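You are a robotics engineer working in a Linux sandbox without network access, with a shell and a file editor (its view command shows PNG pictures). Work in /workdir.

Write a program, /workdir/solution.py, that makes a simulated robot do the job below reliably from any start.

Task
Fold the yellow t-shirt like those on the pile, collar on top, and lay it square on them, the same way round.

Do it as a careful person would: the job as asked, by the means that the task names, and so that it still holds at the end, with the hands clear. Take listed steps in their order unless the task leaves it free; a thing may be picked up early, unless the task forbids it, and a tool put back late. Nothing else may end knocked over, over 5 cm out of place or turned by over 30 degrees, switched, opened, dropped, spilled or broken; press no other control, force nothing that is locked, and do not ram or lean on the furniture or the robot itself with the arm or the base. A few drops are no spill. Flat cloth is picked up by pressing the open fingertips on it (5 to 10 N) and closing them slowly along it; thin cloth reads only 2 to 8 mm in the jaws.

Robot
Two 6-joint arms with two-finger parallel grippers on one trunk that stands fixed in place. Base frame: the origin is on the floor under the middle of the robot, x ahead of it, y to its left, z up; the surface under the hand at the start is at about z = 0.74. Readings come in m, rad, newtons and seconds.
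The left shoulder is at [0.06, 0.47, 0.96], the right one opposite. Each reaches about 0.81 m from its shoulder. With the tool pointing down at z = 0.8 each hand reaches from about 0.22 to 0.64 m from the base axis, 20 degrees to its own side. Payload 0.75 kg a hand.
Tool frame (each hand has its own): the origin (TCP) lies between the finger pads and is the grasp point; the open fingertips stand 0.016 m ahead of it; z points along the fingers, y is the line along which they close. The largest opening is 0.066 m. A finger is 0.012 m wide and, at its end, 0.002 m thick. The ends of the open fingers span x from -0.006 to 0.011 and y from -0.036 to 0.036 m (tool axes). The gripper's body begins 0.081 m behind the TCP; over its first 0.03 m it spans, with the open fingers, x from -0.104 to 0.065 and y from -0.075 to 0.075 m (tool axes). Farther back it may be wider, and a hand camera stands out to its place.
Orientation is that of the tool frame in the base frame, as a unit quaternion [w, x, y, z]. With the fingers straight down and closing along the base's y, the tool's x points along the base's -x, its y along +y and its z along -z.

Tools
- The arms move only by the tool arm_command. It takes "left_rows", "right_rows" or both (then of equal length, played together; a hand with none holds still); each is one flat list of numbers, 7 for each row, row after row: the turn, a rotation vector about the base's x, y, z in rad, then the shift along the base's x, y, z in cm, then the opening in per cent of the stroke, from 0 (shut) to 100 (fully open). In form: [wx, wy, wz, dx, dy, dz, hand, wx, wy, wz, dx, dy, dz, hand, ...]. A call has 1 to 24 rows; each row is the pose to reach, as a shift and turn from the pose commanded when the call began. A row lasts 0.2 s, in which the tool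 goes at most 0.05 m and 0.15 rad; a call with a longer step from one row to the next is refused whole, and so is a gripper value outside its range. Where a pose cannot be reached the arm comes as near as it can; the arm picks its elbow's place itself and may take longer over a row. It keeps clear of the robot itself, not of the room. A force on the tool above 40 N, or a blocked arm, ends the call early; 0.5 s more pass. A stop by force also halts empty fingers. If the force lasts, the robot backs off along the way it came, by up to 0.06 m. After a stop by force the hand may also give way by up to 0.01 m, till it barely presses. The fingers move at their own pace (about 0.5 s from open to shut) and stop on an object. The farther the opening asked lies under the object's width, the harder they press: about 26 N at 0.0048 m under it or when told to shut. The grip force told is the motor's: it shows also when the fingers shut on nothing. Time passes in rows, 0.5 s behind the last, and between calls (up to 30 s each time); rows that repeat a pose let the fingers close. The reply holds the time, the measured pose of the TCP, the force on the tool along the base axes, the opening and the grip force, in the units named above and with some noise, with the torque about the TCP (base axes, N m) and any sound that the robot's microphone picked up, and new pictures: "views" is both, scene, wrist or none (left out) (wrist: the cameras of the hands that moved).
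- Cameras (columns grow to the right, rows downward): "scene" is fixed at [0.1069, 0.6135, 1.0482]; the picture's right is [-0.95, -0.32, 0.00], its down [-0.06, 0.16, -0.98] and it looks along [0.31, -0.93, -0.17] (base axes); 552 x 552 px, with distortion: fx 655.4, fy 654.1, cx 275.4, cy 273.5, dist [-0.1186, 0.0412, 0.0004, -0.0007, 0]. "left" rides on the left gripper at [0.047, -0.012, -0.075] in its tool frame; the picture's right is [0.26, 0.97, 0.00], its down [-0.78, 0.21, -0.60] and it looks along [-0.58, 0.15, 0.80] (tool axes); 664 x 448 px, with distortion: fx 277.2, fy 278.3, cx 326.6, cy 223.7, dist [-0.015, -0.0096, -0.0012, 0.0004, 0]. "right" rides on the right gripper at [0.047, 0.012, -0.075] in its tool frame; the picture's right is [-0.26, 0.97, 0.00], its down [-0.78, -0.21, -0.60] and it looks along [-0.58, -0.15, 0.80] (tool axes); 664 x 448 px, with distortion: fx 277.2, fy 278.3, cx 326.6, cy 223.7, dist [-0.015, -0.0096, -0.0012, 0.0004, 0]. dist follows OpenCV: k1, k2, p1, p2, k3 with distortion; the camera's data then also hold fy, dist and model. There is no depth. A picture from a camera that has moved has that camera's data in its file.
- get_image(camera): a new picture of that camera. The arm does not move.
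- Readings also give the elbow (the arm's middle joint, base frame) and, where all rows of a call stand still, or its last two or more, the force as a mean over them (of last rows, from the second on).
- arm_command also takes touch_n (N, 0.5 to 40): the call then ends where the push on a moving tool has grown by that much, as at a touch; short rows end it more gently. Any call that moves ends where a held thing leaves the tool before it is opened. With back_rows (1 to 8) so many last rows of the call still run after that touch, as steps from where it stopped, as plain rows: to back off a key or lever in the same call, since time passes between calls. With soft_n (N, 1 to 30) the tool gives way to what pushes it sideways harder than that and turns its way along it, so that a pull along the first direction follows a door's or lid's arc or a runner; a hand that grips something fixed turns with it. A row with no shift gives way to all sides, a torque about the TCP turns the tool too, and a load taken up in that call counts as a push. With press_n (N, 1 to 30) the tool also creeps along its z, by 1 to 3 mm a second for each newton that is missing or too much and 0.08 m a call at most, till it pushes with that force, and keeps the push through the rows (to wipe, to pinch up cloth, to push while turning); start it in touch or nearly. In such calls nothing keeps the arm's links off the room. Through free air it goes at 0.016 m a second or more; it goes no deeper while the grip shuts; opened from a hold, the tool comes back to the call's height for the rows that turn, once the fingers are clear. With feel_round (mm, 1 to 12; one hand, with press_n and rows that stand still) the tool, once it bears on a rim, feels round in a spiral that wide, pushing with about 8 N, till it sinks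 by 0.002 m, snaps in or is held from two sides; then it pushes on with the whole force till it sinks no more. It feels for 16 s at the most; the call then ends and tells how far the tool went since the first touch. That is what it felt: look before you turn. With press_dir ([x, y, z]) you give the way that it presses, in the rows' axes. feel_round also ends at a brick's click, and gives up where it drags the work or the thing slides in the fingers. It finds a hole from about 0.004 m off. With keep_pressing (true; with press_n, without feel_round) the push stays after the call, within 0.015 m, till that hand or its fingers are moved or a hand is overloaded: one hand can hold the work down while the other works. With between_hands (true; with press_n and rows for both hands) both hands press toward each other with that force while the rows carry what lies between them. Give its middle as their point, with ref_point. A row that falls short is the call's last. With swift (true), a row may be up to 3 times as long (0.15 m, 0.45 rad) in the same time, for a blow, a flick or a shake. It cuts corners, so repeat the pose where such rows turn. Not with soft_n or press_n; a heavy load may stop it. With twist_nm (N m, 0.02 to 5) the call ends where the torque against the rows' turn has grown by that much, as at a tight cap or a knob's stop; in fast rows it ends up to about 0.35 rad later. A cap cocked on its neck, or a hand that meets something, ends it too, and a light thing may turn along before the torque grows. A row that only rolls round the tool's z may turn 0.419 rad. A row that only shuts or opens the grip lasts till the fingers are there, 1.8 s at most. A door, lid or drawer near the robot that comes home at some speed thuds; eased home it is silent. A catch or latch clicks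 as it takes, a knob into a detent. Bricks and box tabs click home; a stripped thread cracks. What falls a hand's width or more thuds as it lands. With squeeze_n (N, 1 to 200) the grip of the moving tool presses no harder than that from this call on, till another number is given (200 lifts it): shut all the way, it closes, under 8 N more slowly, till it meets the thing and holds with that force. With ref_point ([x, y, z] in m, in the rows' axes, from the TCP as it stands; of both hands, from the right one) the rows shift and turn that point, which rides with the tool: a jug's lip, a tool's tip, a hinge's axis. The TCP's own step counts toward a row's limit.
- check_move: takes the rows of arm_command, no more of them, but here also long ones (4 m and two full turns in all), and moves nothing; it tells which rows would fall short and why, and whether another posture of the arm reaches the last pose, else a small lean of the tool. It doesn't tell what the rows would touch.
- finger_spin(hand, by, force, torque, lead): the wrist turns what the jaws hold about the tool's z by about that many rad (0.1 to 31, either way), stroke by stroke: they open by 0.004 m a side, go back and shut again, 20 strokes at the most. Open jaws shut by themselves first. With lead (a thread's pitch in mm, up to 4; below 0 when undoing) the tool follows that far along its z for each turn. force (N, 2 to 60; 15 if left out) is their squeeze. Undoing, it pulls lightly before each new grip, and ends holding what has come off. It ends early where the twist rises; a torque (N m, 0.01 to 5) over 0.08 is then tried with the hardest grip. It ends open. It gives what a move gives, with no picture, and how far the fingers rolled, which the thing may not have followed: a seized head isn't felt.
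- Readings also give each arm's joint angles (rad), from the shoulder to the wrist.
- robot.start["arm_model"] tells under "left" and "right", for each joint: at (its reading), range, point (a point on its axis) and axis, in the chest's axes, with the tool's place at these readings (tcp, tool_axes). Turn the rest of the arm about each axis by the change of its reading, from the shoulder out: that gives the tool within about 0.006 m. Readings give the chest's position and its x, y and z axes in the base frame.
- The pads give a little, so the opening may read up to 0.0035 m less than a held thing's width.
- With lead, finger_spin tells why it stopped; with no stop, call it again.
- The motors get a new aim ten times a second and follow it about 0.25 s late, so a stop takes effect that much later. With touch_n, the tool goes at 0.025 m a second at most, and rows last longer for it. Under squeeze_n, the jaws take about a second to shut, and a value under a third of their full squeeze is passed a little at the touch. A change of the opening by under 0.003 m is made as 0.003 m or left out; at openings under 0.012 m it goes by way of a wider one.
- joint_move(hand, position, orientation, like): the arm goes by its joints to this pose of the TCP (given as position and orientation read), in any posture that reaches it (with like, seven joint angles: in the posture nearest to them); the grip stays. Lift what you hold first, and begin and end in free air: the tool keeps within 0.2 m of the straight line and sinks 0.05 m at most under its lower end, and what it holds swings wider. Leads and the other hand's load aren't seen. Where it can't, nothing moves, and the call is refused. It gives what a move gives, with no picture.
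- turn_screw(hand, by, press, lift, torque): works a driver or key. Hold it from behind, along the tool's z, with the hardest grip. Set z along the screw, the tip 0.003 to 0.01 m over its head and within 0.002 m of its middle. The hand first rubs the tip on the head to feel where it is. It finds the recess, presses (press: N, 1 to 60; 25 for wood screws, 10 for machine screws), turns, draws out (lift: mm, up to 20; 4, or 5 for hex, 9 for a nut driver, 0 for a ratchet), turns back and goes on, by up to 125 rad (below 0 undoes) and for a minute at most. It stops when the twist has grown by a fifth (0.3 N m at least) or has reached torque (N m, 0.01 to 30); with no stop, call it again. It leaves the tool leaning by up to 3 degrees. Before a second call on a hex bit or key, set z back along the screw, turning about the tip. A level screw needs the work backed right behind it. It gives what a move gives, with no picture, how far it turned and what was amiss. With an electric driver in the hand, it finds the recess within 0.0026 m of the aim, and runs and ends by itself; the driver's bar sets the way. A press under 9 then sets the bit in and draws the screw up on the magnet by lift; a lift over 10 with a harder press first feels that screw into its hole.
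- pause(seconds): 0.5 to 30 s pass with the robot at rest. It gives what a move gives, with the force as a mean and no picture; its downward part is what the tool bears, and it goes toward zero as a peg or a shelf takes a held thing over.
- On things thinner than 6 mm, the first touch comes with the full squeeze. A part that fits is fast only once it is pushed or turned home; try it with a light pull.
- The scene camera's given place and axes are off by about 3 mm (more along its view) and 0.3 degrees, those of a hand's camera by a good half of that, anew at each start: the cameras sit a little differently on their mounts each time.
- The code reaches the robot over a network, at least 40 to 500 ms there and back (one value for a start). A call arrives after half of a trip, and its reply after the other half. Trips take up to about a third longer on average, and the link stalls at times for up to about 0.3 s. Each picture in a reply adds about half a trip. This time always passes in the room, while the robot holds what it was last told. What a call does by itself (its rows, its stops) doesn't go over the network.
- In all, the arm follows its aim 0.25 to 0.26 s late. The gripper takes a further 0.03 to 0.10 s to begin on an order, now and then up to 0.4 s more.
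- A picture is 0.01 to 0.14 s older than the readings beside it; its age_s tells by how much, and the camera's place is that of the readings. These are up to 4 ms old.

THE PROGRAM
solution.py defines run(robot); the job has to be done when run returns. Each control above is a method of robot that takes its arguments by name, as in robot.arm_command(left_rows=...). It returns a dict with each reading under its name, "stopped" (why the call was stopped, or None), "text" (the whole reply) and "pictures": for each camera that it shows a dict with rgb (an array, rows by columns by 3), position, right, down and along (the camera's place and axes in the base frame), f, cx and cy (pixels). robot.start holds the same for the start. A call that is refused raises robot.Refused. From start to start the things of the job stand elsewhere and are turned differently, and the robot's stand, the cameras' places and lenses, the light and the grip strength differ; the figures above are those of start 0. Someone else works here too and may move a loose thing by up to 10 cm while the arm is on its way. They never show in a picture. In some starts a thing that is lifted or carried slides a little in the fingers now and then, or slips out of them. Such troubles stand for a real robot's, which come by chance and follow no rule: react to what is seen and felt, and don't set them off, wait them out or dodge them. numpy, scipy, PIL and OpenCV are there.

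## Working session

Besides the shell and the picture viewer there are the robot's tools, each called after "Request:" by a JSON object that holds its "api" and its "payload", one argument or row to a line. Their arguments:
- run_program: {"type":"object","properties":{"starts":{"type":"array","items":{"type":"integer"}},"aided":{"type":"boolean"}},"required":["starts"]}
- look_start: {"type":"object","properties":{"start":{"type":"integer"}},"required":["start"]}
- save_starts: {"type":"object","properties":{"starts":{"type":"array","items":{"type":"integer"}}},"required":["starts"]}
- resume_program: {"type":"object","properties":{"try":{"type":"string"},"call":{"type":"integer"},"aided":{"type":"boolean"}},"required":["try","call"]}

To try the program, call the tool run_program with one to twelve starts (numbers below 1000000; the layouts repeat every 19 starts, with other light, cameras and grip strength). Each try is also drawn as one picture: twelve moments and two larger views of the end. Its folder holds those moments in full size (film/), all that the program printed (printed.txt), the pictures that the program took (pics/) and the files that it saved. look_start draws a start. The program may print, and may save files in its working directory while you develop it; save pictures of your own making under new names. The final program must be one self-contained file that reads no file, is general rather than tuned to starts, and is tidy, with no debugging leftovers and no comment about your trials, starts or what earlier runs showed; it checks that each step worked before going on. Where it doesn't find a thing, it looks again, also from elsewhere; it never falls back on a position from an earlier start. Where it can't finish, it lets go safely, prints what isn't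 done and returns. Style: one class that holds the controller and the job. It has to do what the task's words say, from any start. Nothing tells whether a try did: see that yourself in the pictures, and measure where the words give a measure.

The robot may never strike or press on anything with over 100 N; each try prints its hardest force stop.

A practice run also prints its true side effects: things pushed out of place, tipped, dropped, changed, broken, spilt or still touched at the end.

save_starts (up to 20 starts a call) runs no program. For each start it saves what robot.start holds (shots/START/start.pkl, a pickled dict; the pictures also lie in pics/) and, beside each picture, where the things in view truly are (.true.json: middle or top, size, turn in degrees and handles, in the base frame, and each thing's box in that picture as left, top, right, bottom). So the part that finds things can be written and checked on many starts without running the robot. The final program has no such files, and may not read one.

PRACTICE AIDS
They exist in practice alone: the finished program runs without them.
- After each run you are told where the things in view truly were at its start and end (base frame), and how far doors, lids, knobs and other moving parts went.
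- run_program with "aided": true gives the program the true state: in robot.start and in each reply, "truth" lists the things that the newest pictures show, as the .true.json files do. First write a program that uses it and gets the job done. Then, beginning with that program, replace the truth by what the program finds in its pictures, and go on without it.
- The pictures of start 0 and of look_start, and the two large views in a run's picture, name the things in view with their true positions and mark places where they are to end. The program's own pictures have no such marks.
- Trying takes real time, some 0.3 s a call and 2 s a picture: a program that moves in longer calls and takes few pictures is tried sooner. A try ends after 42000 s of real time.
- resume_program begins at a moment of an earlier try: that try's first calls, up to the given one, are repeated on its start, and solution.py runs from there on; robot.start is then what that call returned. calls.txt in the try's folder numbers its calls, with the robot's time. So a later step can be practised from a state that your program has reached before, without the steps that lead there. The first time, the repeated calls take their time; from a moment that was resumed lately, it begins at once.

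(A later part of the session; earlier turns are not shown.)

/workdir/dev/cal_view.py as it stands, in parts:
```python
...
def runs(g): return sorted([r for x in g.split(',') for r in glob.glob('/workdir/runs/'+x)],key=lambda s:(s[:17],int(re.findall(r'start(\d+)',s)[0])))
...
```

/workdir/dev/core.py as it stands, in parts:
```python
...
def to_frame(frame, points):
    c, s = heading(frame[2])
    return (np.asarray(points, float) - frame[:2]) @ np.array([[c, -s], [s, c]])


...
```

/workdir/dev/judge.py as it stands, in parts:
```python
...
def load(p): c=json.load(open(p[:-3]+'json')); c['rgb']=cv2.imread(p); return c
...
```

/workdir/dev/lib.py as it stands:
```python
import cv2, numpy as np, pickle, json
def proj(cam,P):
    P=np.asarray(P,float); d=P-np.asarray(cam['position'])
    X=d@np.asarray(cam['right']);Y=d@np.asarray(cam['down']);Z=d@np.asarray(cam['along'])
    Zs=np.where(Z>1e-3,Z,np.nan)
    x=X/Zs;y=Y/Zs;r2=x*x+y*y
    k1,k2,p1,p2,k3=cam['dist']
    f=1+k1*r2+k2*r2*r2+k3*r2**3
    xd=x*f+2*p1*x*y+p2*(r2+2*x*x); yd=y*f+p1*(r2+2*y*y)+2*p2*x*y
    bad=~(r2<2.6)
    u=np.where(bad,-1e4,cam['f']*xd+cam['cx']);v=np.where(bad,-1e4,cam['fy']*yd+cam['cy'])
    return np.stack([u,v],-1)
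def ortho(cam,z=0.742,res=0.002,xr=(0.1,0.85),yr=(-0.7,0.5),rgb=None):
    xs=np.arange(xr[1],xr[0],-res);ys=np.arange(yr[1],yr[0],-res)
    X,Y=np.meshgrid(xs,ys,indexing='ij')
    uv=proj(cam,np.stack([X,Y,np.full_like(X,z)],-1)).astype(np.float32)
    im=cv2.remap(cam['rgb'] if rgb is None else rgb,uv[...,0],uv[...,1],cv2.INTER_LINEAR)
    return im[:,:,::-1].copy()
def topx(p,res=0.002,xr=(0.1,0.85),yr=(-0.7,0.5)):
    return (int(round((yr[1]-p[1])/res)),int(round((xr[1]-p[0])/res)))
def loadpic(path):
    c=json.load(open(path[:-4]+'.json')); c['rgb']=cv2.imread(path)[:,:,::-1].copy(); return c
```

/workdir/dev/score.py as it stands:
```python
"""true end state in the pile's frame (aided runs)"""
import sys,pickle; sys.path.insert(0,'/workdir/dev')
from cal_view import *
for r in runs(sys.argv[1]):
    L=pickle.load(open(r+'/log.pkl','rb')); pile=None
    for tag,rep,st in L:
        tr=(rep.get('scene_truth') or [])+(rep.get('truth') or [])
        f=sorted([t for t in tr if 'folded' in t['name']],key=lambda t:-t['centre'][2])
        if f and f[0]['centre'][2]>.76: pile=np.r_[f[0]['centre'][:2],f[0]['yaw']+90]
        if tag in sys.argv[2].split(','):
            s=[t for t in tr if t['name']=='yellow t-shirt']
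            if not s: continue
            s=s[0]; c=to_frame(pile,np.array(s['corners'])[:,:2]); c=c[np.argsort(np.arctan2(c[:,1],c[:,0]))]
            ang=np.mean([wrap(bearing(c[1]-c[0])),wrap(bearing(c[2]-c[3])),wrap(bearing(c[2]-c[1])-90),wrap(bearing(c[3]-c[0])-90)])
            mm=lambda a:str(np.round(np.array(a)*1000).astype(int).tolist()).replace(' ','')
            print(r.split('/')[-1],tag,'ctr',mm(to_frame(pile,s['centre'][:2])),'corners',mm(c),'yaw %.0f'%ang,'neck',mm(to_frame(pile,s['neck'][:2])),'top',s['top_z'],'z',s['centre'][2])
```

Request:
{"api": "run_program", "payload": {
  "starts": [150,151,152,153,154,155,156,157,158,159,160,161],
  "aided": true
}}

```text
start 150: the program ran to its end; ended at 183 s after 85 calls; force stops 0; side effects: none; picture: runs/038_start150/film.png
truly, at the start (base frame, m): yellow t-shirt middle [0.428, -0.022, 0.742], its own corners (two of the hem, then the upper outer ends) [[0.197, -0.189, 0.742], [0.197, 0.144, 0.742], [0.543, 0.23, 0.743], [0.543, -0.274, 0.743]], the middle of its top edge [0.631, -0.022, 0.742], 100% lying open; folded yellow t-shirt middle [0.417, -0.408, 0.771], turned -96.0 degrees; folded yellow t-shirt middle [0.426, -0.423, 0.75], turned -99.0 degrees
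truly, at the end (base frame, m): yellow t-shirt middle [0.412, -0.41, 0.794], its own corners (two of the hem, then the upper outer ends) [[0.502, -0.384, 0.796], [0.48, -0.459, 0.796], [0.422, -0.42, 0.787], [0.452, -0.442, 0.802]], the middle of its top edge [0.518, -0.424, 0.783], 28% lying open
The shirt lies folded on the pile.

start 151: the program ran to its end; ended at 189 s after 85 calls; force stops 0; side effects: none; picture: runs/038_start151/film.png
truly, at the start (base frame, m): yellow t-shirt middle [0.428, -0.022, 0.742], its own corners (two of the hem, then the upper outer ends) [[0.197, -0.189, 0.742], [0.197, 0.144, 0.742], [0.543, 0.23, 0.743], [0.543, -0.274, 0.743]], the middle of its top edge [0.631, -0.022, 0.742], 100% lying open; folded yellow t-shirt middle [0.396, -0.398, 0.771], turned -91.0 degrees; folded yellow t-shirt middle [0.407, -0.407, 0.75], turned -93.0 degrees
truly, at the end (base frame, m): yellow t-shirt middle [0.392, -0.402, 0.793], its own corners (two of the hem, then the upper outer ends) [[0.483, -0.367, 0.79], [0.452, -0.485, 0.796], [0.42, -0.4, 0.786], [0.438, -0.424, 0.795]], the middle of its top edge [0.498, -0.414, 0.783], 29% lying open
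The shirt lies folded on the pile.

start 152: the program ran to its end; ended at 197 s after 85 calls; force stops 0; side effects: none; picture: runs/038_start152/film.png
truly, at the start (base frame, m): yellow t-shirt middle [0.428, -0.022, 0.742], its own corners (two of the hem, then the upper outer ends) [[0.197, -0.189, 0.742], [0.197, 0.144, 0.742], [0.543, 0.23, 0.743], [0.543, -0.274, 0.743]], the middle of its top edge [0.631, -0.022, 0.742], 100% lying open; folded yellow t-shirt middle [0.365, -0.436, 0.771], turned -89.0 degrees; folded yellow t-shirt middle [0.376, -0.443, 0.75], turned -91.0 degrees
truly, at the end (base frame, m): yellow t-shirt middle [0.357, -0.438, 0.793], its own corners (two of the hem, then the upper outer ends) [[0.439, -0.38, 0.787], [0.441, -0.472, 0.799], [0.396, -0.403, 0.787], [0.392, -0.473, 0.793]], the middle of its top edge [0.462, -0.446, 0.785], 26% lying open
The shirt lies folded on the pile.

start 153: the program ran to its end; ended at 174 s after 84 calls; force stops 0; side effects: none; picture: runs/038_start153/film.png
truly, at the start (base frame, m): yellow t-shirt middle [0.428, -0.022, 0.742], its own corners (two of the hem, then the upper outer ends) [[0.197, -0.189, 0.742], [0.197, 0.144, 0.742], [0.543, 0.23, 0.743], [0.543, -0.274, 0.743]], the middle of its top edge [0.631, -0.022, 0.742], 100% lying open; folded yellow t-shirt middle [0.428, -0.442, 0.771], turned -65.0 degrees; folded yellow t-shirt middle [0.44, -0.446, 0.75], turned -68.0 degrees
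truly, at the end (base frame, m): yellow t-shirt middle [0.426, -0.452, 0.793], its own corners (two of the hem, then the upper outer ends) [[0.49, -0.371, 0.793], [0.525, -0.475, 0.794], [0.434, -0.426, 0.786], [0.477, -0.46, 0.793]], the middle of its top edge [0.525, -0.41, 0.788], 28% lying open
The shirt lies folded on the pile.

start 154: the program ran to its end; ended at 194 s after 84 calls; force stops 0; side effects: none; picture: runs/038_start154/film.png
truly, at the start (base frame, m): yellow t-shirt middle [0.428, -0.022, 0.742], its own corners (two of the hem, then the upper outer ends) [[0.197, -0.189, 0.742], [0.197, 0.144, 0.742], [0.543, 0.23, 0.743], [0.543, -0.274, 0.743]], the middle of its top edge [0.631, -0.022, 0.742], 100% lying open; folded yellow t-shirt middle [0.326, -0.366, 0.771], turned -85.0 degrees; folded yellow t-shirt middle [0.34, -0.37, 0.75], turned -88.0 degrees
truly, at the end (base frame, m): yellow t-shirt middle [0.326, -0.359, 0.794], its own corners (two of the hem, then the upper outer ends) [[0.414, -0.308, 0.793], [0.382, -0.434, 0.798], [0.369, -0.349, 0.786], [0.367, -0.386, 0.792]], the middle of its top edge [0.434, -0.354, 0.783], 30% lying open
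The shirt lies folded on the pile.

start 155: the program ran to its end; ended at 168 s after 85 calls; force stops 0; side effects: none; picture: runs/038_start155/film.png
truly, at the start (base frame, m): yellow t-shirt middle [0.428, -0.022, 0.742], its own corners (two of the hem, then the upper outer ends) [[0.197, -0.189, 0.742], [0.197, 0.144, 0.742], [0.543, 0.23, 0.743], [0.543, -0.274, 0.743]], the middle of its top edge [0.631, -0.022, 0.742], 100% lying open; folded yellow t-shirt middle [0.39, -0.423, 0.771], turned -99.0 degrees; folded yellow t-shirt middle [0.398, -0.438, 0.75], turned -101.0 degrees
truly, at the end (base frame, m): yellow t-shirt middle [0.384, -0.424, 0.794], its own corners (two of the hem, then the upper outer ends) [[0.471, -0.417, 0.798], [0.428, -0.547, 0.791], [0.423, -0.432, 0.787], [0.435, -0.425, 0.79]], the middle of its top edge [0.487, -0.436, 0.783], 29% lying open
The shirt lies folded on the pile.

start 156: the program ran to its end; ended at 168 s after 84 calls; force stops 0; side effects: none; picture: runs/038_start156/film.png
truly, at the start (base frame, m): yellow t-shirt middle [0.428, -0.022, 0.742], its own corners (two of the hem, then the upper outer ends) [[0.197, -0.189, 0.742], [0.197, 0.144, 0.742], [0.543, 0.23, 0.743], [0.543, -0.274, 0.743]], the middle of its top edge [0.631, -0.022, 0.742], 100% lying open; folded yellow t-shirt middle [0.354, -0.459, 0.771], turned -87.0 degrees; folded yellow t-shirt middle [0.366, -0.465, 0.75], turned -90.0 degrees
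truly, at the end (base frame, m): yellow t-shirt middle [0.348, -0.466, 0.794], its own corners (two of the hem, then the upper outer ends) [[0.424, -0.441, 0.798], [0.43, -0.524, 0.798], [0.368, -0.437, 0.79], [0.389, -0.503, 0.794]], the middle of its top edge [0.455, -0.464, 0.785], 26% lying open
The shirt lies folded on the pile.

start 157: the program ran to its end; ended at 185 s after 85 calls; force stops 0; side effects: none; picture: runs/038_start157/film.png
truly, at the start (base frame, m): yellow t-shirt middle [0.428, -0.022, 0.742], its own corners (two of the hem, then the upper outer ends) [[0.197, -0.189, 0.742], [0.197, 0.144, 0.742], [0.543, 0.23, 0.743], [0.543, -0.274, 0.743]], the middle of its top edge [0.631, -0.022, 0.742], 100% lying open; folded yellow t-shirt middle [0.359, -0.391, 0.771], turned -101.0 degrees; folded yellow t-shirt middle [0.367, -0.404, 0.75], turned -104.0 degrees
truly, at the end (base frame, m): yellow t-shirt middle [0.35, -0.389, 0.795], its own corners (two of the hem, then the upper outer ends) [[0.445, -0.368, 0.788], [0.42, -0.421, 0.79], [0.378, -0.414, 0.787], [0.385, -0.435, 0.799]], the middle of its top edge [0.454, -0.407, 0.785], 26% lying open
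The shirt lies folded on the pile.

start 158: the program ran to its end; ended at 218 s after 87 calls; force stops 0; side effects: none; picture: runs/038_start158/film.png
truly, at the start (base frame, m): yellow t-shirt middle [0.428, -0.022, 0.742], its own corners (two of the hem, then the upper outer ends) [[0.197, -0.189, 0.742], [0.197, 0.144, 0.742], [0.543, 0.23, 0.743], [0.543, -0.274, 0.743]], the middle of its top edge [0.631, -0.022, 0.742], 100% lying open; folded yellow t-shirt middle [0.411, -0.396, 0.771], turned -87.0 degrees; folded yellow t-shirt middle [0.423, -0.402, 0.75], turned -90.0 degrees
truly, at the end (base frame, m): yellow t-shirt middle [0.404, -0.39, 0.795], its own corners (two of the hem, then the upper outer ends) [[0.498, -0.339, 0.793], [0.481, -0.432, 0.798], [0.413, -0.387, 0.786], [0.439, -0.415, 0.799]], the middle of its top edge [0.509, -0.395, 0.784], 27% lying open
Looking again: the cloth has slipped out of the fingers.
The shirt lies folded on the pile.

start 159: the program ran to its end; ended at 178 s after 85 calls; force stops 0; side effects: none; picture: runs/038_start159/film.png
truly, at the start (base frame, m): yellow t-shirt middle [0.428, -0.022, 0.742], its own corners (two of the hem, then the upper outer ends) [[0.197, -0.189, 0.742], [0.197, 0.144, 0.742], [0.543, 0.23, 0.743], [0.543, -0.274, 0.743]], the middle of its top edge [0.631, -0.022, 0.742], 100% lying open; folded yellow t-shirt middle [0.338, -0.36, 0.771], turned -90.0 degrees; folded yellow t-shirt middle [0.349, -0.369, 0.75], turned -93.0 degrees
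truly, at the end (base frame, m): yellow t-shirt middle [0.333, -0.358, 0.794], its own corners (two of the hem, then the upper outer ends) [[0.412, -0.31, 0.793], [0.407, -0.381, 0.797], [0.374, -0.343, 0.786], [0.378, -0.39, 0.799]], the middle of its top edge [0.438, -0.369, 0.783], 28% lying open
The shirt lies folded on the pile.

start 160: the program ran to its end; ended at 212 s after 97 calls; force stops 1, the hardest at 47 N; side effects: none; picture: runs/038_start160/film.png
truly, at the start (base frame, m): yellow t-shirt middle [0.428, -0.022, 0.742], its own corners (two of the hem, then the upper outer ends) [[0.197, -0.189, 0.742], [0.197, 0.144, 0.742], [0.543, 0.23, 0.743], [0.543, -0.274, 0.743]], the middle of its top edge [0.631, -0.022, 0.742], 100% lying open; folded yellow t-shirt middle [0.345, -0.434, 0.771], turned -113.0 degrees; folded yellow t-shirt middle [0.35, -0.44, 0.75], turned -116.0 degrees
truly, at the end (base frame, m): yellow t-shirt middle [0.342, -0.424, 0.794], its own corners (two of the hem, then the upper outer ends) [[0.426, -0.422, 0.802], [0.392, -0.505, 0.788], [0.389, -0.407, 0.794], [0.368, -0.473, 0.791]], the middle of its top edge [0.439, -0.469, 0.784], 27% lying open
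Looking again: a move was cut short: stopped in row 3 (right hand): the force on the tool passed its limit at 47 N (the readings are from after the stop); the commanded pose is now the measured one.
The shirt lies folded on the pile.

start 161: the program ran to its end; ended at 181 s after 84 calls; force stops 0; side effects: none; picture: runs/038_start161/film.png
truly, at the start (base frame, m): yellow t-shirt middle [0.428, -0.022, 0.742], its own corners (two of the hem, then the upper outer ends) [[0.197, -0.189, 0.742], [0.197, 0.144, 0.742], [0.543, 0.23, 0.743], [0.543, -0.274, 0.743]], the middle of its top edge [0.631, -0.022, 0.742], 100% lying open; folded yellow t-shirt middle [0.42, -0.429, 0.771], turned -78.0 degrees; folded yellow t-shirt middle [0.433, -0.428, 0.75], turned -81.0 degrees
truly, at the end (base frame, m): yellow t-shirt middle [0.414, -0.432, 0.793], its own corners (two of the hem, then the upper outer ends) [[0.488, -0.371, 0.792], [0.496, -0.45, 0.797], [0.454, -0.393, 0.789], [0.459, -0.458, 0.799]], the middle of its top edge [0.52, -0.41, 0.783], 28% lying open
The shirt lies folded on the pile.
```

```bash
cd /workdir; export OMP_NUM_THREADS=1; python3 dev/t18.py '038_*'; python3 dev/t17.py '038_*'; python3 dev/score.py '038_*' end; python3 dev/over.py '038_*' 3
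```

```text
038_start155 pile w 180 cuff [248 202 340 260] w [165 167 168 167 171 184 188] L [ 91  91 100 104] earL [3 2 2] earR [4 2 3] [0.0038,0.0034]
038_start153 pile w 182 cuff [249 204 342 262] w [187 184 181 177 175 178 178] L [94 95 93 93] earL [-5  2  3] earR [1 1 0] [0.0048,0.0038]
038_start156 pile w 181 cuff [249 205 342 263] w [167 175 175 174 177 179 179] L [94 95 97 98] earL [0 3 4] earR [3 3 3] [0.0042,0.0034]
038_start158 pile w 180 cuff [249 204 342 262] w [175 181 181 176 175 179 179] L [94 92 96 97] earL [6 5 5] earR [4 4 4] [0.0057,0.0034]
038_start161 pile w 181 cuff [250 205 342 262] w [180 180 178 172 171 175 174] L [92 93 97 98] earL [2 2 5] earR [3 2 4] [0.0046,0.0035]
038_start157 pile w 181 cuff [249 205 342 263] w [161 166 166 165 171 179 182] L [85 89 97 99] earL [8 5 5] earR [2 2 2] [0.0046,0.0042]
038_start152 pile w 182 cuff [249 204 342 262] w [182 179 182 177 179 181 181] L [93 93 94 94] earL [6 5 6] earR [4 4 4] [0.0045,0.004]
038_start151 pile w 183 cuff [248 204 342 262] w [185 184 182 177 175 179 183] L [ 93  93 100 101] earL [10  6  5] earR [6 6 6] [0.0052,0.0031]
038_start150 pile w 180 cuff [248 204 340 261] w [185 183 179 173 174 175 174] L [93 93 95 95] earL [4 5 7] earR [3 3 3] [0.0044,0.0022]
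038_start160 pile w 180 cuff [249 204 342 263] w [178 180 174 171 173 174 173] L [91 94 96 96] earL [5 5 7] earR [3 3 3] [0.0039,0.003]
038_start154 pile w 183 cuff [248 203 342 262] w [183 187 178 174 169 182 187] L [87 82 94 99] earL [14  8  5] earR [3 2 1] [0.0044,0.0029]
038_start159 pile w 183 cuff [250 205 343 263] w [177 178 177 172 168 173 182] L [90 86 94 98] earL [9 9 8] earR [4 8 5] [0.0035,0.0027]
038_start150 fit [6 0 0] over [ 6 15  0 16] max  23@315 res   8 rms  3 | fit [ 8 -2 -1] over [ 9 14  0 17] max  23@315 res   8 rms  4
038_start151 fit [ 8  2 -5] over [10 13  0 25] max  26@292 res  10 rms  5 | fit [ 8  0 -6] over [10 14  1 27] max  27@278 res  11 rms  5
038_start152 fit [ 4  0 -3] over [ 0  7  1 19] max  19@278 res   9 rms  4 | fit [ 2  0 -3] over [ 0  6  2 21] max  21@278 res   8 rms  4
038_start153 fit [ 2 -6  2] over [ 5  5 -2 19] max  27@255 res   7 rms  3 | fit [ 2 -8  1] over [ 5  4 -1 21] max  27@255 res   7 rms  3
038_start154 fit [12  8 -3] over [ 9 27  0 13] max  30@ 98 res   7 rms  2 | fit [12  6 -4] over [ 9 26  0 20] max  30@ 98 res  11 rms  3
038_start155 fit [ 8  4 -3] over [12 23  0 23] max  25@308 res  10 rms  5 | fit [ 8  2 -3] over [10 22  0 26] max  28@292 res  11 rms  6
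038_start156 fit [ 6 -6 -4] over [ 3  4 -1 17] max  19@292 res   6 rms  2 | fit [ 6 -8 -5] over [ 3  4  0 22] max  23@285 res   7 rms  3
038_start157 fit [-2  0 -1] over [ 0 11  6  9] max  17@128 res   6 rms  3 | fit [-4 -2 -1] over [ 2 10  6 12] max  17@135 res   8 rms  3
038_start158 fit [ 4 10 -3] over [ 5 18 -1 14] max  25@105 res   6 rms  3 | fit [ 4 10 -3] over [ 5 18  0 15] max  25@105 res   7 rms  4
038_start159 fit [ 2  4 -1] over [ 2 19  2 16] max  20@112 res   6 rms  3 | fit [ 2  4 -1] over [ 2 19  2 16] max  20@112 res   6 rms  4
038_start160 fit [ 2 10 -2] over [ 1 17  0  9] max  24@ 98 res   9 rms  3 | fit [ 2 10 -3] over [ 2 18  0 11] max  25@ 98 res  10 rms  4
038_start161 fit [ 2 -2  0] over [ 3  9 -1 16] max  21@308 res   5 rms  3 | fit [ 2 -2  0] over [ 3  9 -1 18] max  21@308 res   5 rms  3
038_start150 end ctr [-5,-3] corners [[-92,-93],[97,-99],[92,97],[-100,91]] yaw 1 neck [102,-5] top 0.817 z 0.794
038_start151 end ctr [-4,-4] corners [[-103,-90],[88,-108],[96,89],[-97,95]] yaw -3 neck [102,-14] top 0.816 z 0.793
038_start152 end ctr [-8,-2] corners [[-95,-90],[88,-100],[92,92],[-102,94]] yaw -0 neck [97,-12] top 0.816 z 0.793
038_start153 end ctr [-6,-8] corners [[-97,-100],[92,-104],[91,96],[-107,84]] yaw 1 neck [101,-12] top 0.82 z 0.793
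038_start154 end ctr [1,7] corners [[-96,-75],[86,-99],[107,108],[-88,109]] yaw -4 neck [109,3] top 0.835 z 0.794
038_start155 end ctr [-6,-2] corners [[-102,-85],[93,-107],[90,107],[-95,97]] yaw -1 neck [98,2] top 0.821 z 0.794
038_start156 end ctr [-6,-7] corners [[-100,-93],[89,-100],[97,86],[-94,93]] yaw -2 neck [101,-10] top 0.816 z 0.794
038_start157 end ctr [-9,0] corners [[-105,-84],[87,-98],[85,90],[-104,91]] yaw -1 neck [96,2] top 0.823 z 0.795
038_start158 end ctr [-7,6] corners [[-86,-83],[85,-99],[95,104],[-100,102]] yaw -1 neck [98,-4] top 0.819 z 0.795
038_start159 end ctr [-5,2] corners [[-90,-81],[83,-108],[85,110],[-103,96]] yaw -0 neck [100,-9] top 0.818 z 0.794
038_start160 end ctr [-7,8] corners [[-99,-79],[93,-81],[94,96],[-98,105]] yaw -1 neck [100,5] top 0.818 z 0.794
038_start161 end ctr [-6,-2] corners [[-94,-92],[92,-101],[94,92],[-103,90]] yaw 0 neck [102,-2] top 0.816 z 0.793
```

View /workdir/dev/s.png

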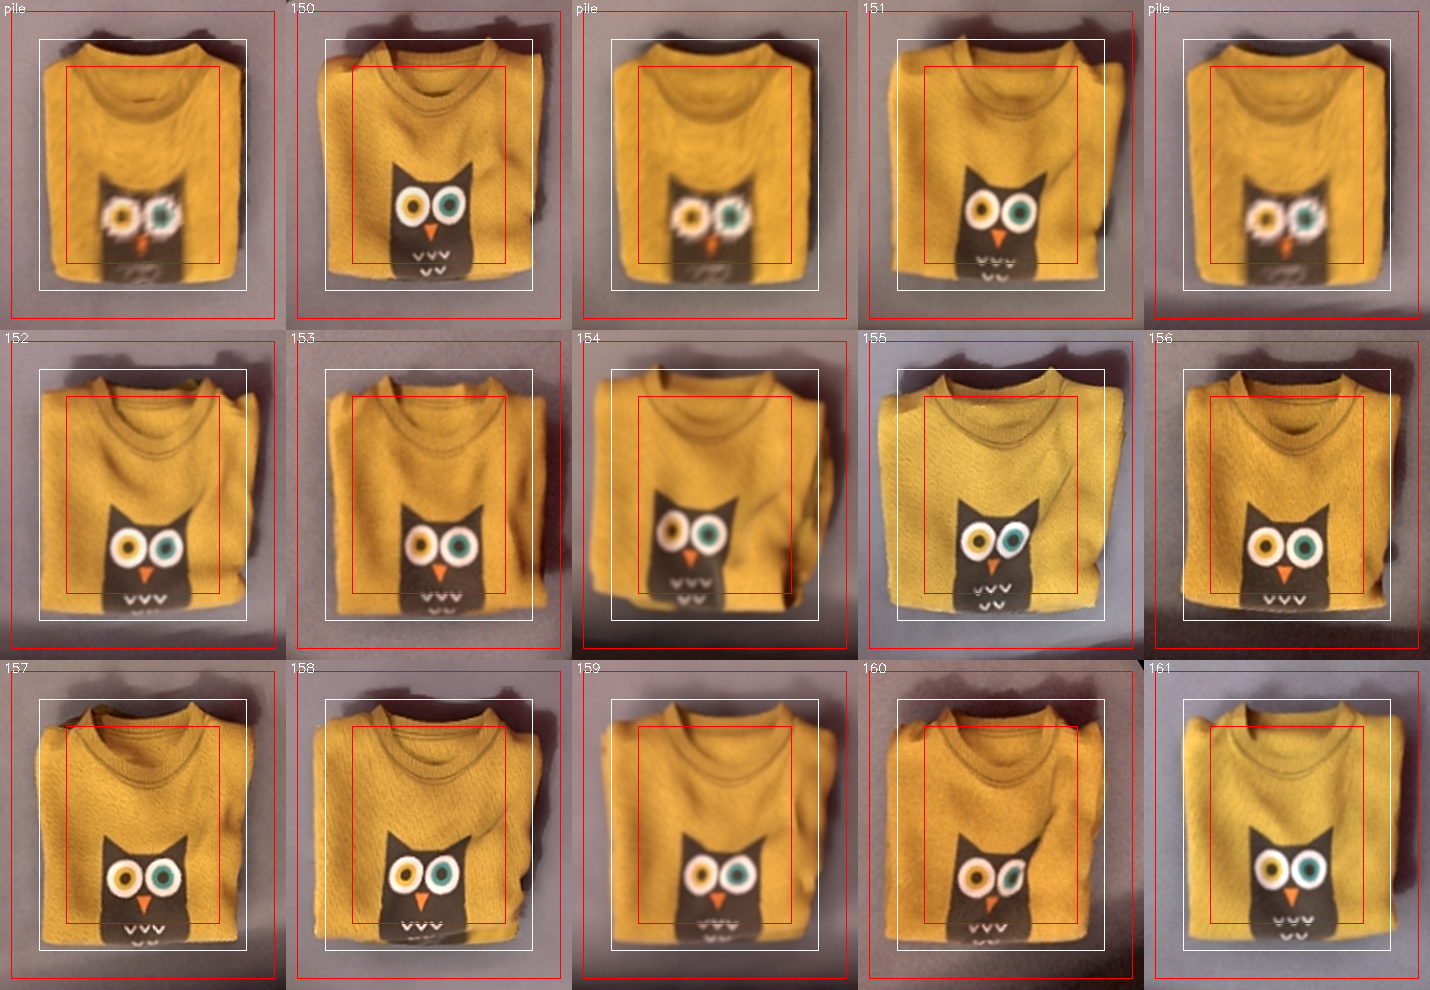

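```bash
cd /workdir; export OMP_NUM_THREADS=1; cat dev/score.py; cat runs/038_start160/notes.txt; grep -n -B12 -A8 "force on the tool passed" runs/038_start160/trace.txt | cut -c1-200 | head -60; grep -B3 -A3 slipped runs/038_start158/notes.txt
```

```text
"""true end state in the pile's frame (aided runs)"""
import sys,pickle; sys.path.insert(0,'/workdir/dev')
from cal_view import *
for r in runs(sys.argv[1]):
    L=pickle.load(open(r+'/log.pkl','rb')); pile=None
    for tag,rep,st in L:
        tr=(rep.get('scene_truth') or [])+(rep.get('truth') or [])
        f=sorted([t for t in tr if 'folded' in t['name']],key=lambda t:-t['centre'][2])
        if f and f[0]['centre'][2]>.76: pile=np.r_[f[0]['centre'][:2],f[0]['yaw']+90]
        if tag in sys.argv[2].split(','):
            s=[t for t in tr if t['name']=='yellow t-shirt']
            if not s: continue
            s=s[0]; c=to_frame(pile,np.array(s['corners'])[:,:2]); c=c[np.argsort(np.arctan2(c[:,1],c[:,0]))]
            ang=np.mean([wrap(bearing(c[1]-c[0])),wrap(bearing(c[2]-c[3])),wrap(bearing(c[2]-c[1])-90),wrap(bearing(c[3]-c[0])-90)])
            mm=lambda a:str(np.round(np.array(a)*1000).astype(int).tolist()).replace(' ','')
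            print(r.split('/')[-1],tag,'ctr',mm(to_frame(pile,s['centre'][:2])),'corners',mm(c),'yaw %.0f'%ang,'neck',mm(to_frame(pile,s['neck'][:2])),'top',s['top_z'],'z',s['centre'][2])
cal t=11 [0.741,0.195,-0.022,-0.113] pile [0.343,-0.435,-22.668,0.223,0.18,0.035] key 8 
slid t=31 [0.284,-0.0,0.194] None
pinch1 t=43 [0.0037,0.0025]
side1 t=53 [0.278,-0.014,1.102] [0.237,0.246,0.244,0.327,0.256] None
pinch2 t=66 [0.0039,0.003]
side2 t=76 [0.278,-0.014,1.102] [0.178,0.181,0.174,0.173,0.173] None
back t=90 [0.4,-0.004,1.157,0.423,0.178] None
pinch3 t=103 [0.0051,0.0046]
laid t=106 [0.0044,0.0037]
hung t=113 [0.0041,0.0037]
hem t=113 [0.293,-0.007]
laid2 t=115 [0.0041,0.0037]
packet t=122 [0.382,-0.008,180.142,0.211,0.2] None
spun t=146 [0.444,-0.192,-24.274,0.214,0.196] [0.342,-0.433,-22.683] None
withdraw t=156 achieve Trouble('a move was cut short: stopped in row 3 (right hand): the force on the tool passed its limit at 47 N (the readings are from after the stop); the commanded pose is now the measured one')
spun2 t=167 [0.439,-0.212,-23.483,0.212,0.194] [0.343,-0.435,-22.608] None
pinch4 t=178 [0.0087]
lay1 t=179 [0.0085]
lay2 t=184 [0.0085]
sq1 t=191 [0.002,0.01,-2.0]
pat t=200 [0.015,-0.055] [0.823,0.794]
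pat2 t=207 [-0.05,-0.055] [0.818,0.794]
sq2 t=210 [0.002,0.01,-3.0]
end t=210 
164-t=146.5 real=3247 rows=10 {'views': 'wrist'} stop=None
165-   l tip=[0.375 0.186 0.463] aim-p=[-2.  2.  8.] dR=[-1. -1. -0.] F=[-0.1, 0.1, 0.4] w=0.0637
166-   r tip=[ 0.367 -0.355  0.469] aim-p=[-9. 10. 10.] dR=[ 1. -3.  1.] F=[0.4, 0.1, -3.4] w=0.0637
167-== spun t=146 [0.444,-0.192,-24.274,0.214,0.196] [0.342,-0.433,-22.683] None
168-t=150.0 real=3258 rows=9 {} stop=None
169-   r tip=[ 0.447 -0.245  0.159] aim-p=[-2.  8.  1.] dR=[-0. -1.  2.] F=[-0.5, 0.4, 1.7] w=0.0637
170-t=151.6 real=3264 rows=4 {'views': 'wrist'} stop=None
171-   r tip=[ 0.435 -0.277  0.062] aim-p=[-4. 10.  2.] dR=[ 0. -0.  1.] F=[1.9, 1.5, 2.8] w=0.0637
172-t=153.0 real=3275 rows=2 {} stop=None
173-   r tip=[ 0.43  -0.268  0.017] aim-p=[ 1.  2. -0.] dR=[-0. -0.  1.] F=[1.7, 0.2, 3.2] w=0.0637
174-t=155.0 real=3371 rows=6 {'press_n': 9, 'press_dir': [0, 0, -1]} stop=None
175-   r tip=[ 0.431 -0.268  0.002] aim-p=[ 0.  2. -5.] dR=[-1.  0.  0.] F=[-6.2, -3.9, 22.2] w=0.0644
176:t=156.5 real=3456 rows=8 {'press_n': 9, 'press_dir': [0, 0, -1]} stop=stopped in row 3 (right hand): the force on the tool passed its limit at 47 N (the readings are from after the stop); the comm
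177-   r tip=[ 0.431 -0.27   0.002] aim-p=[0. 0. 0.] dR=[0. 0. 0.] F=[0.3, 0.6, 1.2] w=0.0368
178:   TEXT ['stops so far: 1, the hardest at 47 N', 'stopped in row 3 (right hand): the force on the tool passed its limit at 47 N (the readings are from after the stop); the commanded pose is now th
179:== withdraw t=156 achieve Trouble('a move was cut short: stopped in row 3 (right hand): the force on the tool passed its limit at 47 N (the readings are from after the stop); the commanded pose is
180-t=158.6 real=3563 rows=1 {} stop=None
181-   r tip=[ 0.431 -0.269  0.004] aim-p=[-1. -1. -2.] dR=[0. 0. 0.] F=[-1.6, 0.0, 4.6] w=0.0083
182-   TEXT ['stops so far: 1, the hardest at 47 N']
183-t=160.6 real=3650 rows=3 {} stop=None
184-   l tip=[0.376 0.186 0.463] aim-p=[-0.  0. -0.] dR=[ 0. -0. -0.] F=[2.3, 0.2, 0.3] w=0.0398
185-   r tip=[ 0.432 -0.271  0.003] aim-p=[-2.  1. -2.] dR=[ 0.  0. -0.] F=[0.0, -1.1, 2.7] w=0.0396
186-   TEXT ['stops so far: 1, the hardest at 47 N']
187-t=162.0 real=3688 rows=3 {} stop=None
cal t=12 [0.742,0.195,-0.022,-0.064] pile [0.409,-0.398,3.055,0.218,0.18,0.035] key 6 
slid t=33 [0.283,-0.004,0.172] None
pinch1 t=46 [0.0047,0.0018]
withdraw t=50 achieve Trouble('the cloth has slipped out of the fingers')
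side1 t=59 [0.274,-0.015,0.564] [0.254,0.251,0.25,0.33,0.26] None
pinch2 t=73 [0.0057,0.0034]
side2 t=85 [0.274,-0.015,0.564] [0.175,0.18,0.181,0.176,0.179] None
```

```bash
cd /workdir; export OMP_NUM_THREADS=1; for r in runs/035_* runs/038_*; do echo -n "$r "; grep -A1 "'press_n': 9" $r/trace.txt | grep "r tip" | sed -E 's/.*tip=\[ *([0-9.]+) +(-?[0-9.]+) +(-?[0-9.]+) *\].*F=(\[[^]]*\]) w=([0-9.]+)/x=\1 y=\2 z=\3 F=\4 w=\5 |/' | tr '\n' ' '; echo; done
cat > dev/t19.py <<'E'
"""true widths at the collar end and the fold end, stage by stage"""
import sys,pickle; sys.path.insert(0,'/workdir/dev')
from cal_view import *
A=[]
for r in runs(sys.argv[1]):
    L=pickle.load(open(r+'/log.pkl','rb')); out={}
    for tag,rep,st in L:
        if tag not in('side2','packet','spun','sq1','end'): continue
        tr=(rep.get('scene_truth') or [])+(rep.get('truth') or [])
        s=[t for t in tr if t['name']=='yellow t-shirt']
        if not s: continue
        s=s[0]; ctr=np.array(s['centre'][:2]); ang=st['frame'][2]
        c=to_frame(np.r_[ctr,ang],np.array(s['corners'])[:,:2]); c=c[np.argsort(np.arctan2(c[:,1],c[:,0]))]
        out[tag]=1000*np.array([c[2,1]-c[1,1],c[3,1]-c[0,1],c[2,1],-c[1,1]])
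    if len(out)==5: A.append(list(out.values())); print(r[-12:],' | '.join(f"{k} {v.round().astype(int)}" for k,v in out.items()))
print(np.mean(A,0).round(),np.std(A,0).round())
E
python3 dev/t19.py '035_*,038_*'
```

```text
runs/035_start138 x=0.45 y=-0.208 z=0.002 F=[-1.6, -2.1, 12.3] w=0.0637 | x=0.454 y=-0.176 z=0.004 F=[0.2, -1.7, 11.7] w=0.0095 | 
runs/035_start139 x=0.409 y=-0.204 z=0.003 F=[-2.5, -2.4, 21.5] w=0.0645 | x=0.417 y=-0.169 z=0.004 F=[1.4, 0.0, 12.8] w=0.0076 | 
runs/035_start140 x=0.348 y=-0.174 z=0.001 F=[-3.9, -4.5, 21.9] w=0.0646 | x=0.359 y=-0.138 z=0.001 F=[-2.3, -3.2, 12.8] w=0.0091 | 
runs/035_start141 x=0.435 y=-0.264 z=0.002 F=[-3.8, -3.2, 13.6] w=0.0651 | x=0.454 y=-0.233 z=0.005 F=[1.9, -0.7, 10.8] w=0.0086 | 
runs/035_start142 x=0.419 y=-0.231 z=0.003 F=[-1.6, -2.7, 15.3] w=0.0638 | x=0.414 y=-0.199 z=0.005 F=[0.3, -1.8, 11.2] w=0.0104 | 
runs/035_start143 x=0.346 y=-0.241 z=0.003 F=[-2.0, -2.9, 21.3] w=0.0661 | x=0.341 y=-0.209 z=0.006 F=[0.3, -2.4, 11.0] w=0.0106 | 
runs/035_start144 x=0.384 y=-0.239 z=0. F=[-2.3, -3.4, 21.9] w=0.0659 | x=0.396 y=-0.204 z=0.001 F=[1.9, -1.5, 12.7] w=0.01 | 
runs/035_start145 x=0.423 y=-0.241 z=0.003 F=[-1.7, -2.3, 12.0] w=0.0641 | x=0.433 y=-0.209 z=0.004 F=[2.2, -2.3, 13.0] w=0.0108 | 
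runs/035_start146 x=0.368 y=-0.236 z=0.001 F=[-2.3, -2.3, 15.5] w=0.0659 | x=0.357 y=-0.205 z=0.002 F=[0.4, -1.3, 10.9] w=0.0084 | 
runs/035_start147 x=0.349 y=-0.237 z=0.001 F=[-4.3, -3.0, 22.9] w=0.066 | x=0.347 y=-0.202 z=0.001 F=[1.9, -0.9, 9.4] w=0.0097 | 
runs/035_start148 x=0.417 y=-0.245 z=0.003 F=[-4.0, -3.7, 19.9] w=0.0642 | x=0.418 y=-0.209 z=0.004 F=[1.8, -1.5, 11.4] w=0.0123 | 
runs/035_start149 x=0.423 y=-0.208 z=0.002 F=[-1.9, -1.8, 14.8] w=0.064 | x=0.433 y=-0.174 z=0.004 F=[0.3, -1.2, 11.1] w=0.0096 | 
runs/038_start150 x=0.448 y=-0.221 z=0.001 F=[-2.9, -2.6, 13.4] w=0.0655 | x=0.459 y=-0.188 z=0.003 F=[1.5, -1.7, 11.1] w=0.007 | 
runs/038_start151 x=0.434 y=-0.206 z=0.002 F=[-3.4, -3.5, 18.9] w=0.0644 | x=0.436 y=-0.169 z=0.002 F=[2.2, -1.6, 12.8] w=0.009 | 
runs/038_start152 x=0.381 y=-0.244 z=0.003 F=[-1.4, -2.6, 16.2] w=0.0655 | x=0.387 y=-0.21 z=0.004 F=[0.2, -1.3, 10.0] w=0.0097 | 
runs/038_start153 x=0.372 y=-0.267 z=0.001 F=[-2.5, -3.0, 18.0] w=0.0659 | x=0.361 y=-0.236 z=0.003 F=[0.1, -2.0, 10.4] w=0.0086 | 
runs/038_start154 x=0.341 y=-0.185 z=0.003 F=[-3.7, -3.0, 20.5] w=0.0658 | x=0.344 y=-0.15 z=0.004 F=[2.4, -0.9, 11.2] w=0.0086 | 
runs/038_start155 x=0.449 y=-0.236 z=-0.001 F=[-4.8, -3.2, 17.8] w=0.0661 | x=0.456 y=-0.198 z=-0.001 F=[0.3, -0.6, 11.6] w=0.0091 | 
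runs/038_start156 x=0.369 y=-0.262 z=0.003 F=[-5.2, -3.9, 19.7] w=0.0659 | x=0.373 y=-0.227 z=0.005 F=[1.7, -0.7, 8.5] w=0.0091 | 
runs/038_start157 x=0.42 y=-0.212 z=0.003 F=[-4.4, -4.1, 13.4] w=0.0658 | x=0.434 y=-0.178 z=0.005 F=[-0.3, -2.6, 11.5] w=0.0091 | 
runs/038_start158 x=0.414 y=-0.205 z=0.002 F=[-3.9, -3.9, 14.5] w=0.0634 | x=0.42 y=-0.172 z=0.004 F=[3.3, -1.7, 11.9] w=0.0083 | 
runs/038_start159 x=0.358 y=-0.171 z=0.002 F=[-2.3, -2.6, 15.6] w=0.0635 | x=0.367 y=-0.136 z=0.004 F=[1.2, -0.9, 12.0] w=0.008 | 
runs/038_start160 x=0.431 y=-0.268 z=0.002 F=[-6.2, -3.9, 22.2] w=0.0644 | x=0.431 y=-0.27 z=0.002 F=[0.3, 0.6, 1.2] w=0.0368 | x=0.431 y=-0.28 z=0.002 F=[-4.0, -2.9, 22.1] w=0.066 | x=0.45 y=-0.246 z=0.001 F=[1.6, -2.1, 12.0] w=0.0087 | 
runs/038_start161 x=0.4 y=-0.248 z=0.001 F=[-1.9, -3.0, 15.0] w=0.0635 | x=0.401 y=-0.214 z=0.003 F=[3.1, -1.6, 8.3] w=0.0067 | 
035_start138 side2 [182 164  93  89] | packet [189 186  96  93] | spun [180 186  98  82] | sq1 [196 185 103  93] | end [199 186 103  96]
035_start139 side2 [189 175  88 101] | packet [191 178  94  97] | spun [191 178 101  90] | sq1 [191 178 101  90] | end [200 177 102  98]
035_start140 side2 [173 173  81  92] | packet [196 177  86 111] | spun [197 178  90 106] | sq1 [185 183  91  94] | end [189 184  91  98]
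035_start141 side2 [172 188  88  84] | packet [190 183  92  98] | spun [191 182  94  98] | sq1 [183 182  95  87] | end [183 183  95  88]
035_start142 side2 [171 193  85  86] | packet [171 188  81  90] | spun [171 186  82  89] | sq1 [173 185  83  90] | end [175 185  84  90]
035_start143 side2 [176 191  84  92] | packet [186 186  89  97] | spun [186 188  91  95] | sq1 [192 189  96  96] | end [180 188  97  83]
035_start144 side2 [178 167  94  84] | packet [188 181  91  97] | spun [186 183  94  93] | sq1 [212 183 112 100] | end [189 208  63 125]
035_start145 side2 [167 177  82  85] | packet [170 174  83  88] | spun [171 171  86  85] | sq1 [179 173  85  94] | end [185 173  85 100]
035_start146 side2 [182 184  91  91] | packet [186 187  92  95] | spun [182 186  96  86] | sq1 [195 188 108  86] | end [195 188 108  86]
035_start147 side2 [180 191  92  88] | packet [190 186  89 101] | spun [189 185  97  91] | sq1 [202 184 105  97] | end [202 183 107  96]
035_start148 side2 [187 188  95  91] | packet [186 187  87  99] | spun [187 186  90  97] | sq1 [189 185  95  94] | end [192 186  96  96]
035_start149 side2 [111 198  57  54] | packet [208 177  94 114] | spun [201 179  94 107] | sq1 [194 173  85 109] | end [181 172  83  99]
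038_start150 side2 [177 189  95  82] | packet [184 185  89  95] | spun [184 182  96  88] | sq1 [195 184  99  95] | end [197 184  99  97]
038_start151 side2 [181 189  97  84] | packet [193 187  89 104] | spun [190 186  95  96] | sq1 [195 184  92 103] | end [197 185  92 105]
038_start152 side2 [181 186  90  91] | packet [183 186  92  91] | spun [183 184  94  89] | sq1 [186 184  92  94] | end [192 184  93  99]
038_start153 side2 [171 187  83  88] | packet [195 183  95 100] | spun [191 182  95  96] | sq1 [200 183 103  97] | end [199 184 103  96]
038_start154 side2 [181 199  97  83] | packet [201 185  95 105] | spun [200 182 103  98] | sq1 [204 183 101 103] | end [207 184 101 106]
038_start155 side2 [188 169  98  91] | packet [194 186  96  98] | spun [197 183 107  90] | sq1 [212 183 109 103] | end [214 182 109 105]
038_start156 side2 [180 166  96  84] | packet [184 185  92  92] | spun [181 185  93  89] | sq1 [180 186  92  88] | end [186 186  93  93]
038_start157 side2 [181 164  93  88] | packet [177 175  85  92] | spun [179 171  87  92] | sq1 [186 175  90  96] | end [188 174  90  98]
038_start158 side2 [181 185  95  86] | packet [185 187  88  97] | spun [186 187  94  92] | sq1 [202 185  98 104] | end [203 185  98 105]
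038_start159 side2 [184 174  93  91] | packet [201 177  96 104] | spun [201 176  99 102] | sq1 [212 176 108 104] | end [218 177 109 109]
038_start160 side2 [171 187  90  81] | packet [190 187  89 101] | spun [190 185  92  98] | sq1 [178 184  87  90] | end [177 184  88  90]
038_start161 side2 [176 191  96  81] | packet [181 186  86  95] | spun [183 188  89  94] | sq1 [193 186  94  98] | end [194 183  94 100]
[[176. 182.  90.  86.]
 [188. 183.  90.  98.]
 [187. 182.  94.  93.]
 [193. 182.  97.  96.]
 [193. 184.  95.  98.]] [[15. 11.  8.  8.]
 [ 9.  4.  4.  6.]
 [ 8.  5.  5.  6.]
 [11.  4.  8.  6.]
 [11.  7. 10.  8.]]
```

```bash
cd /workdir; export OMP_NUM_THREADS=1; cat > dev/t20.py <<'E'
"""offset of the neck from the hem's middle across the packet, stage by stage, and the end's width"""
import sys,pickle; sys.path.insert(0,'/workdir/dev')
from cal_view import *
A=[]
for r in runs(sys.argv[1]):
    L=pickle.load(open(r+'/log.pkl','rb')); out={}
    for tag,rep,st in L:
        if tag not in('side2','packet','spun','sq1'): continue
        tr=(rep.get('scene_truth') or [])+(rep.get('truth') or [])
        s=[t for t in tr if t['name']=='yellow t-shirt']
        if not s: continue
        s=s[0]; F=np.r_[s['centre'][:2],st['frame'][2]]
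        hem=to_frame(F,np.array(s['own_corners'])[:2,:2]); neck=to_frame(F,s['neck'][:2])
        c=to_frame(F,np.array(s['corners'])[:,:2]); c=c[np.argsort(np.arctan2(c[:,1],c[:,0]))]
        sg=-1 if tag=='side2' else 1
        out[tag]=1000*np.array([sg*(neck[1]-hem[:,1].mean()),sg*neck[1],np.ptp(hem[:,1]),c[2,1]-c[1,1]])
    if len(out)==4: A.append(list(out.values())); print(r[-12:],' | '.join(f"{k} {v.round().astype(int)}" for k,v in out.items()))
A=np.array(A); print(A.mean(0).round(),A.std(0).round())
d=A[:,3,0]-A[:,0,0]; print(np.c_[d,A[:,3,3]][np.argsort(d)].round().T)
E
python3 dev/t20.py '035_*,038_*'; python3 dev/cal_view.py '038_start154,038_start155,038_start159,038_start151' 330 side2:right:.25,.76,-.16,.16 packet:right:.22,.54,-.16,.16:.015 spun:scene lay1:scene end:scene
```

```text
035_start138 side2 [-13  -2  63 182] | packet [ -6  -4  51 189] | spun [ -1   5  50 180] | sq1 [  4   1  63 196]
035_start139 side2 [ 20   4  78 189] | packet [ 12 -13  65 191] | spun [ 17  -3  65 191] | sq1 [ 21  -5  70 191]
035_start140 side2 [ 15   1  86 173] | packet [ 24  -1  62 196] | spun [ 27   5  59 197] | sq1 [ 28  -3  65 185]
035_start141 side2 [-12  -6  77 172] | packet [  0  -1  72 190] | spun [ -1  -1  71 191] | sq1 [ -2  -5  74 183]
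035_start142 side2 [ -4  -3 100 171] | packet [ -5  -7  65 171] | spun [ -4  -6  62 171] | sq1 [ -7 -10  62 173]
035_start143 side2 [ 10   4  92 176] | packet [  3  -2  77 186] | spun [  3   0  76 186] | sq1 [  5   3  80 192]
035_start144 side2 [  9  -5  47 178] | packet [ 14  -1  42 188] | spun [ 12   2  40 186] | sq1 [ 10   5  54 212]
035_start145 side2 [ -4  -4  53 167] | packet [ -3  -5  36 170] | spun [ -2  -2  38 171] | sq1 [ -2  -8  40 179]
035_start146 side2 [ -4  -1  83 182] | packet [ -3  -6  64 186] | spun [  1   0  60 182] | sq1 [  2   5  68 195]
035_start147 side2 [ 17  -3 128 180] | packet [ 17 -12 114 190] | spun [ 21  -3 115 189] | sq1 [ 29  -2 120 202]
035_start148 side2 [ 10   0  92 187] | packet [  9  -5  76 186] | spun [ 11  -2  76 187] | sq1 [ 10  -3  82 189]
035_start149 side2 [  5  -2 111 111] | packet [ 29   5 111 208] | spun [ 29   6 109 201] | sq1 [ 27  -6 116 194]
038_start150 side2 [-14  -8 103 177] | packet [ -3  -8  73 184] | spun [  1   0  71 184] | sq1 [  0  -2  77 195]
038_start151 side2 [ -3  -5 110 181] | packet [  7  -8 105 193] | spun [  8  -6 106 190] | sq1 [ 10 -11 114 195]
038_start152 side2 [ -6  -1  91 181] | packet [-15  -7  85 183] | spun [-14  -5  84 183] | sq1 [-20 -11  91 186]
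038_start153 side2 [  2  -4 107 171] | packet [  4  -8 104 195] | spun [  4  -6 100 191] | sq1 [  4  -5 108 200]
038_start154 side2 [-14  -9 122 181] | packet [ 10  -4 115 201] | spun [ 12   3 115 200] | sq1 [ 12  -4 119 204]
038_start155 side2 [ 15  -1 116 188] | packet [ 45  -2 115 194] | spun [ 50  10 120 197] | sq1 [ 48   4 129 212]
038_start156 side2 [  5  -7  96 180] | packet [ 17  -4  82 184] | spun [ 17  -3  79 181] | sq1 [ 15  -4  78 180]
038_start157 side2 [-19  -3  64 181] | packet [ -8  -2  53 177] | spun [ -7   2  51 179] | sq1 [ -7   5  56 186]
038_start158 side2 [-13  -6 104 181] | packet [ -5  -7  75 185] | spun [ -2  -1  76 186] | sq1 [-10 -10  91 202]
038_start159 side2 [-17  -5  71 184] | packet [-21 -10  68 201] | spun [-20  -6  67 201] | sq1 [-23 -11  71 212]
038_start160 side2 [ -9  -9 130 171] | packet [  7   4  84 190] | spun [  7   5  85 190] | sq1 [  6  -5  89 178]
038_start161 side2 [-14  -6  96 176] | packet [ -9  -6  77 181] | spun [ -7  -2  77 183] | sq1 [ -6   0  78 193]
[[ -2.  -3.  92. 176.]
 [  5.  -5.  78. 188.]
 [  7.  -0.  77. 187.]
 [  6.  -3.  83. 193.]] [[12.  3. 22. 15.]
 [14.  4. 22.  9.]
 [15.  4. 23.  8.]
 [16.  5. 23. 11.]]
[[-14.  -6.  -5.  -2.   1.   1.   1.   2.   2.   3.   6.   8.  10.  10.
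   12.  12.  13.  14.  14.  15.  17.  22.  26.  33.]
 [186. 212. 192. 173. 189. 191. 212. 200. 179. 202. 195. 193. 180. 183.
  202. 186. 185. 195. 195. 178. 196. 194. 204. 212.]]
```

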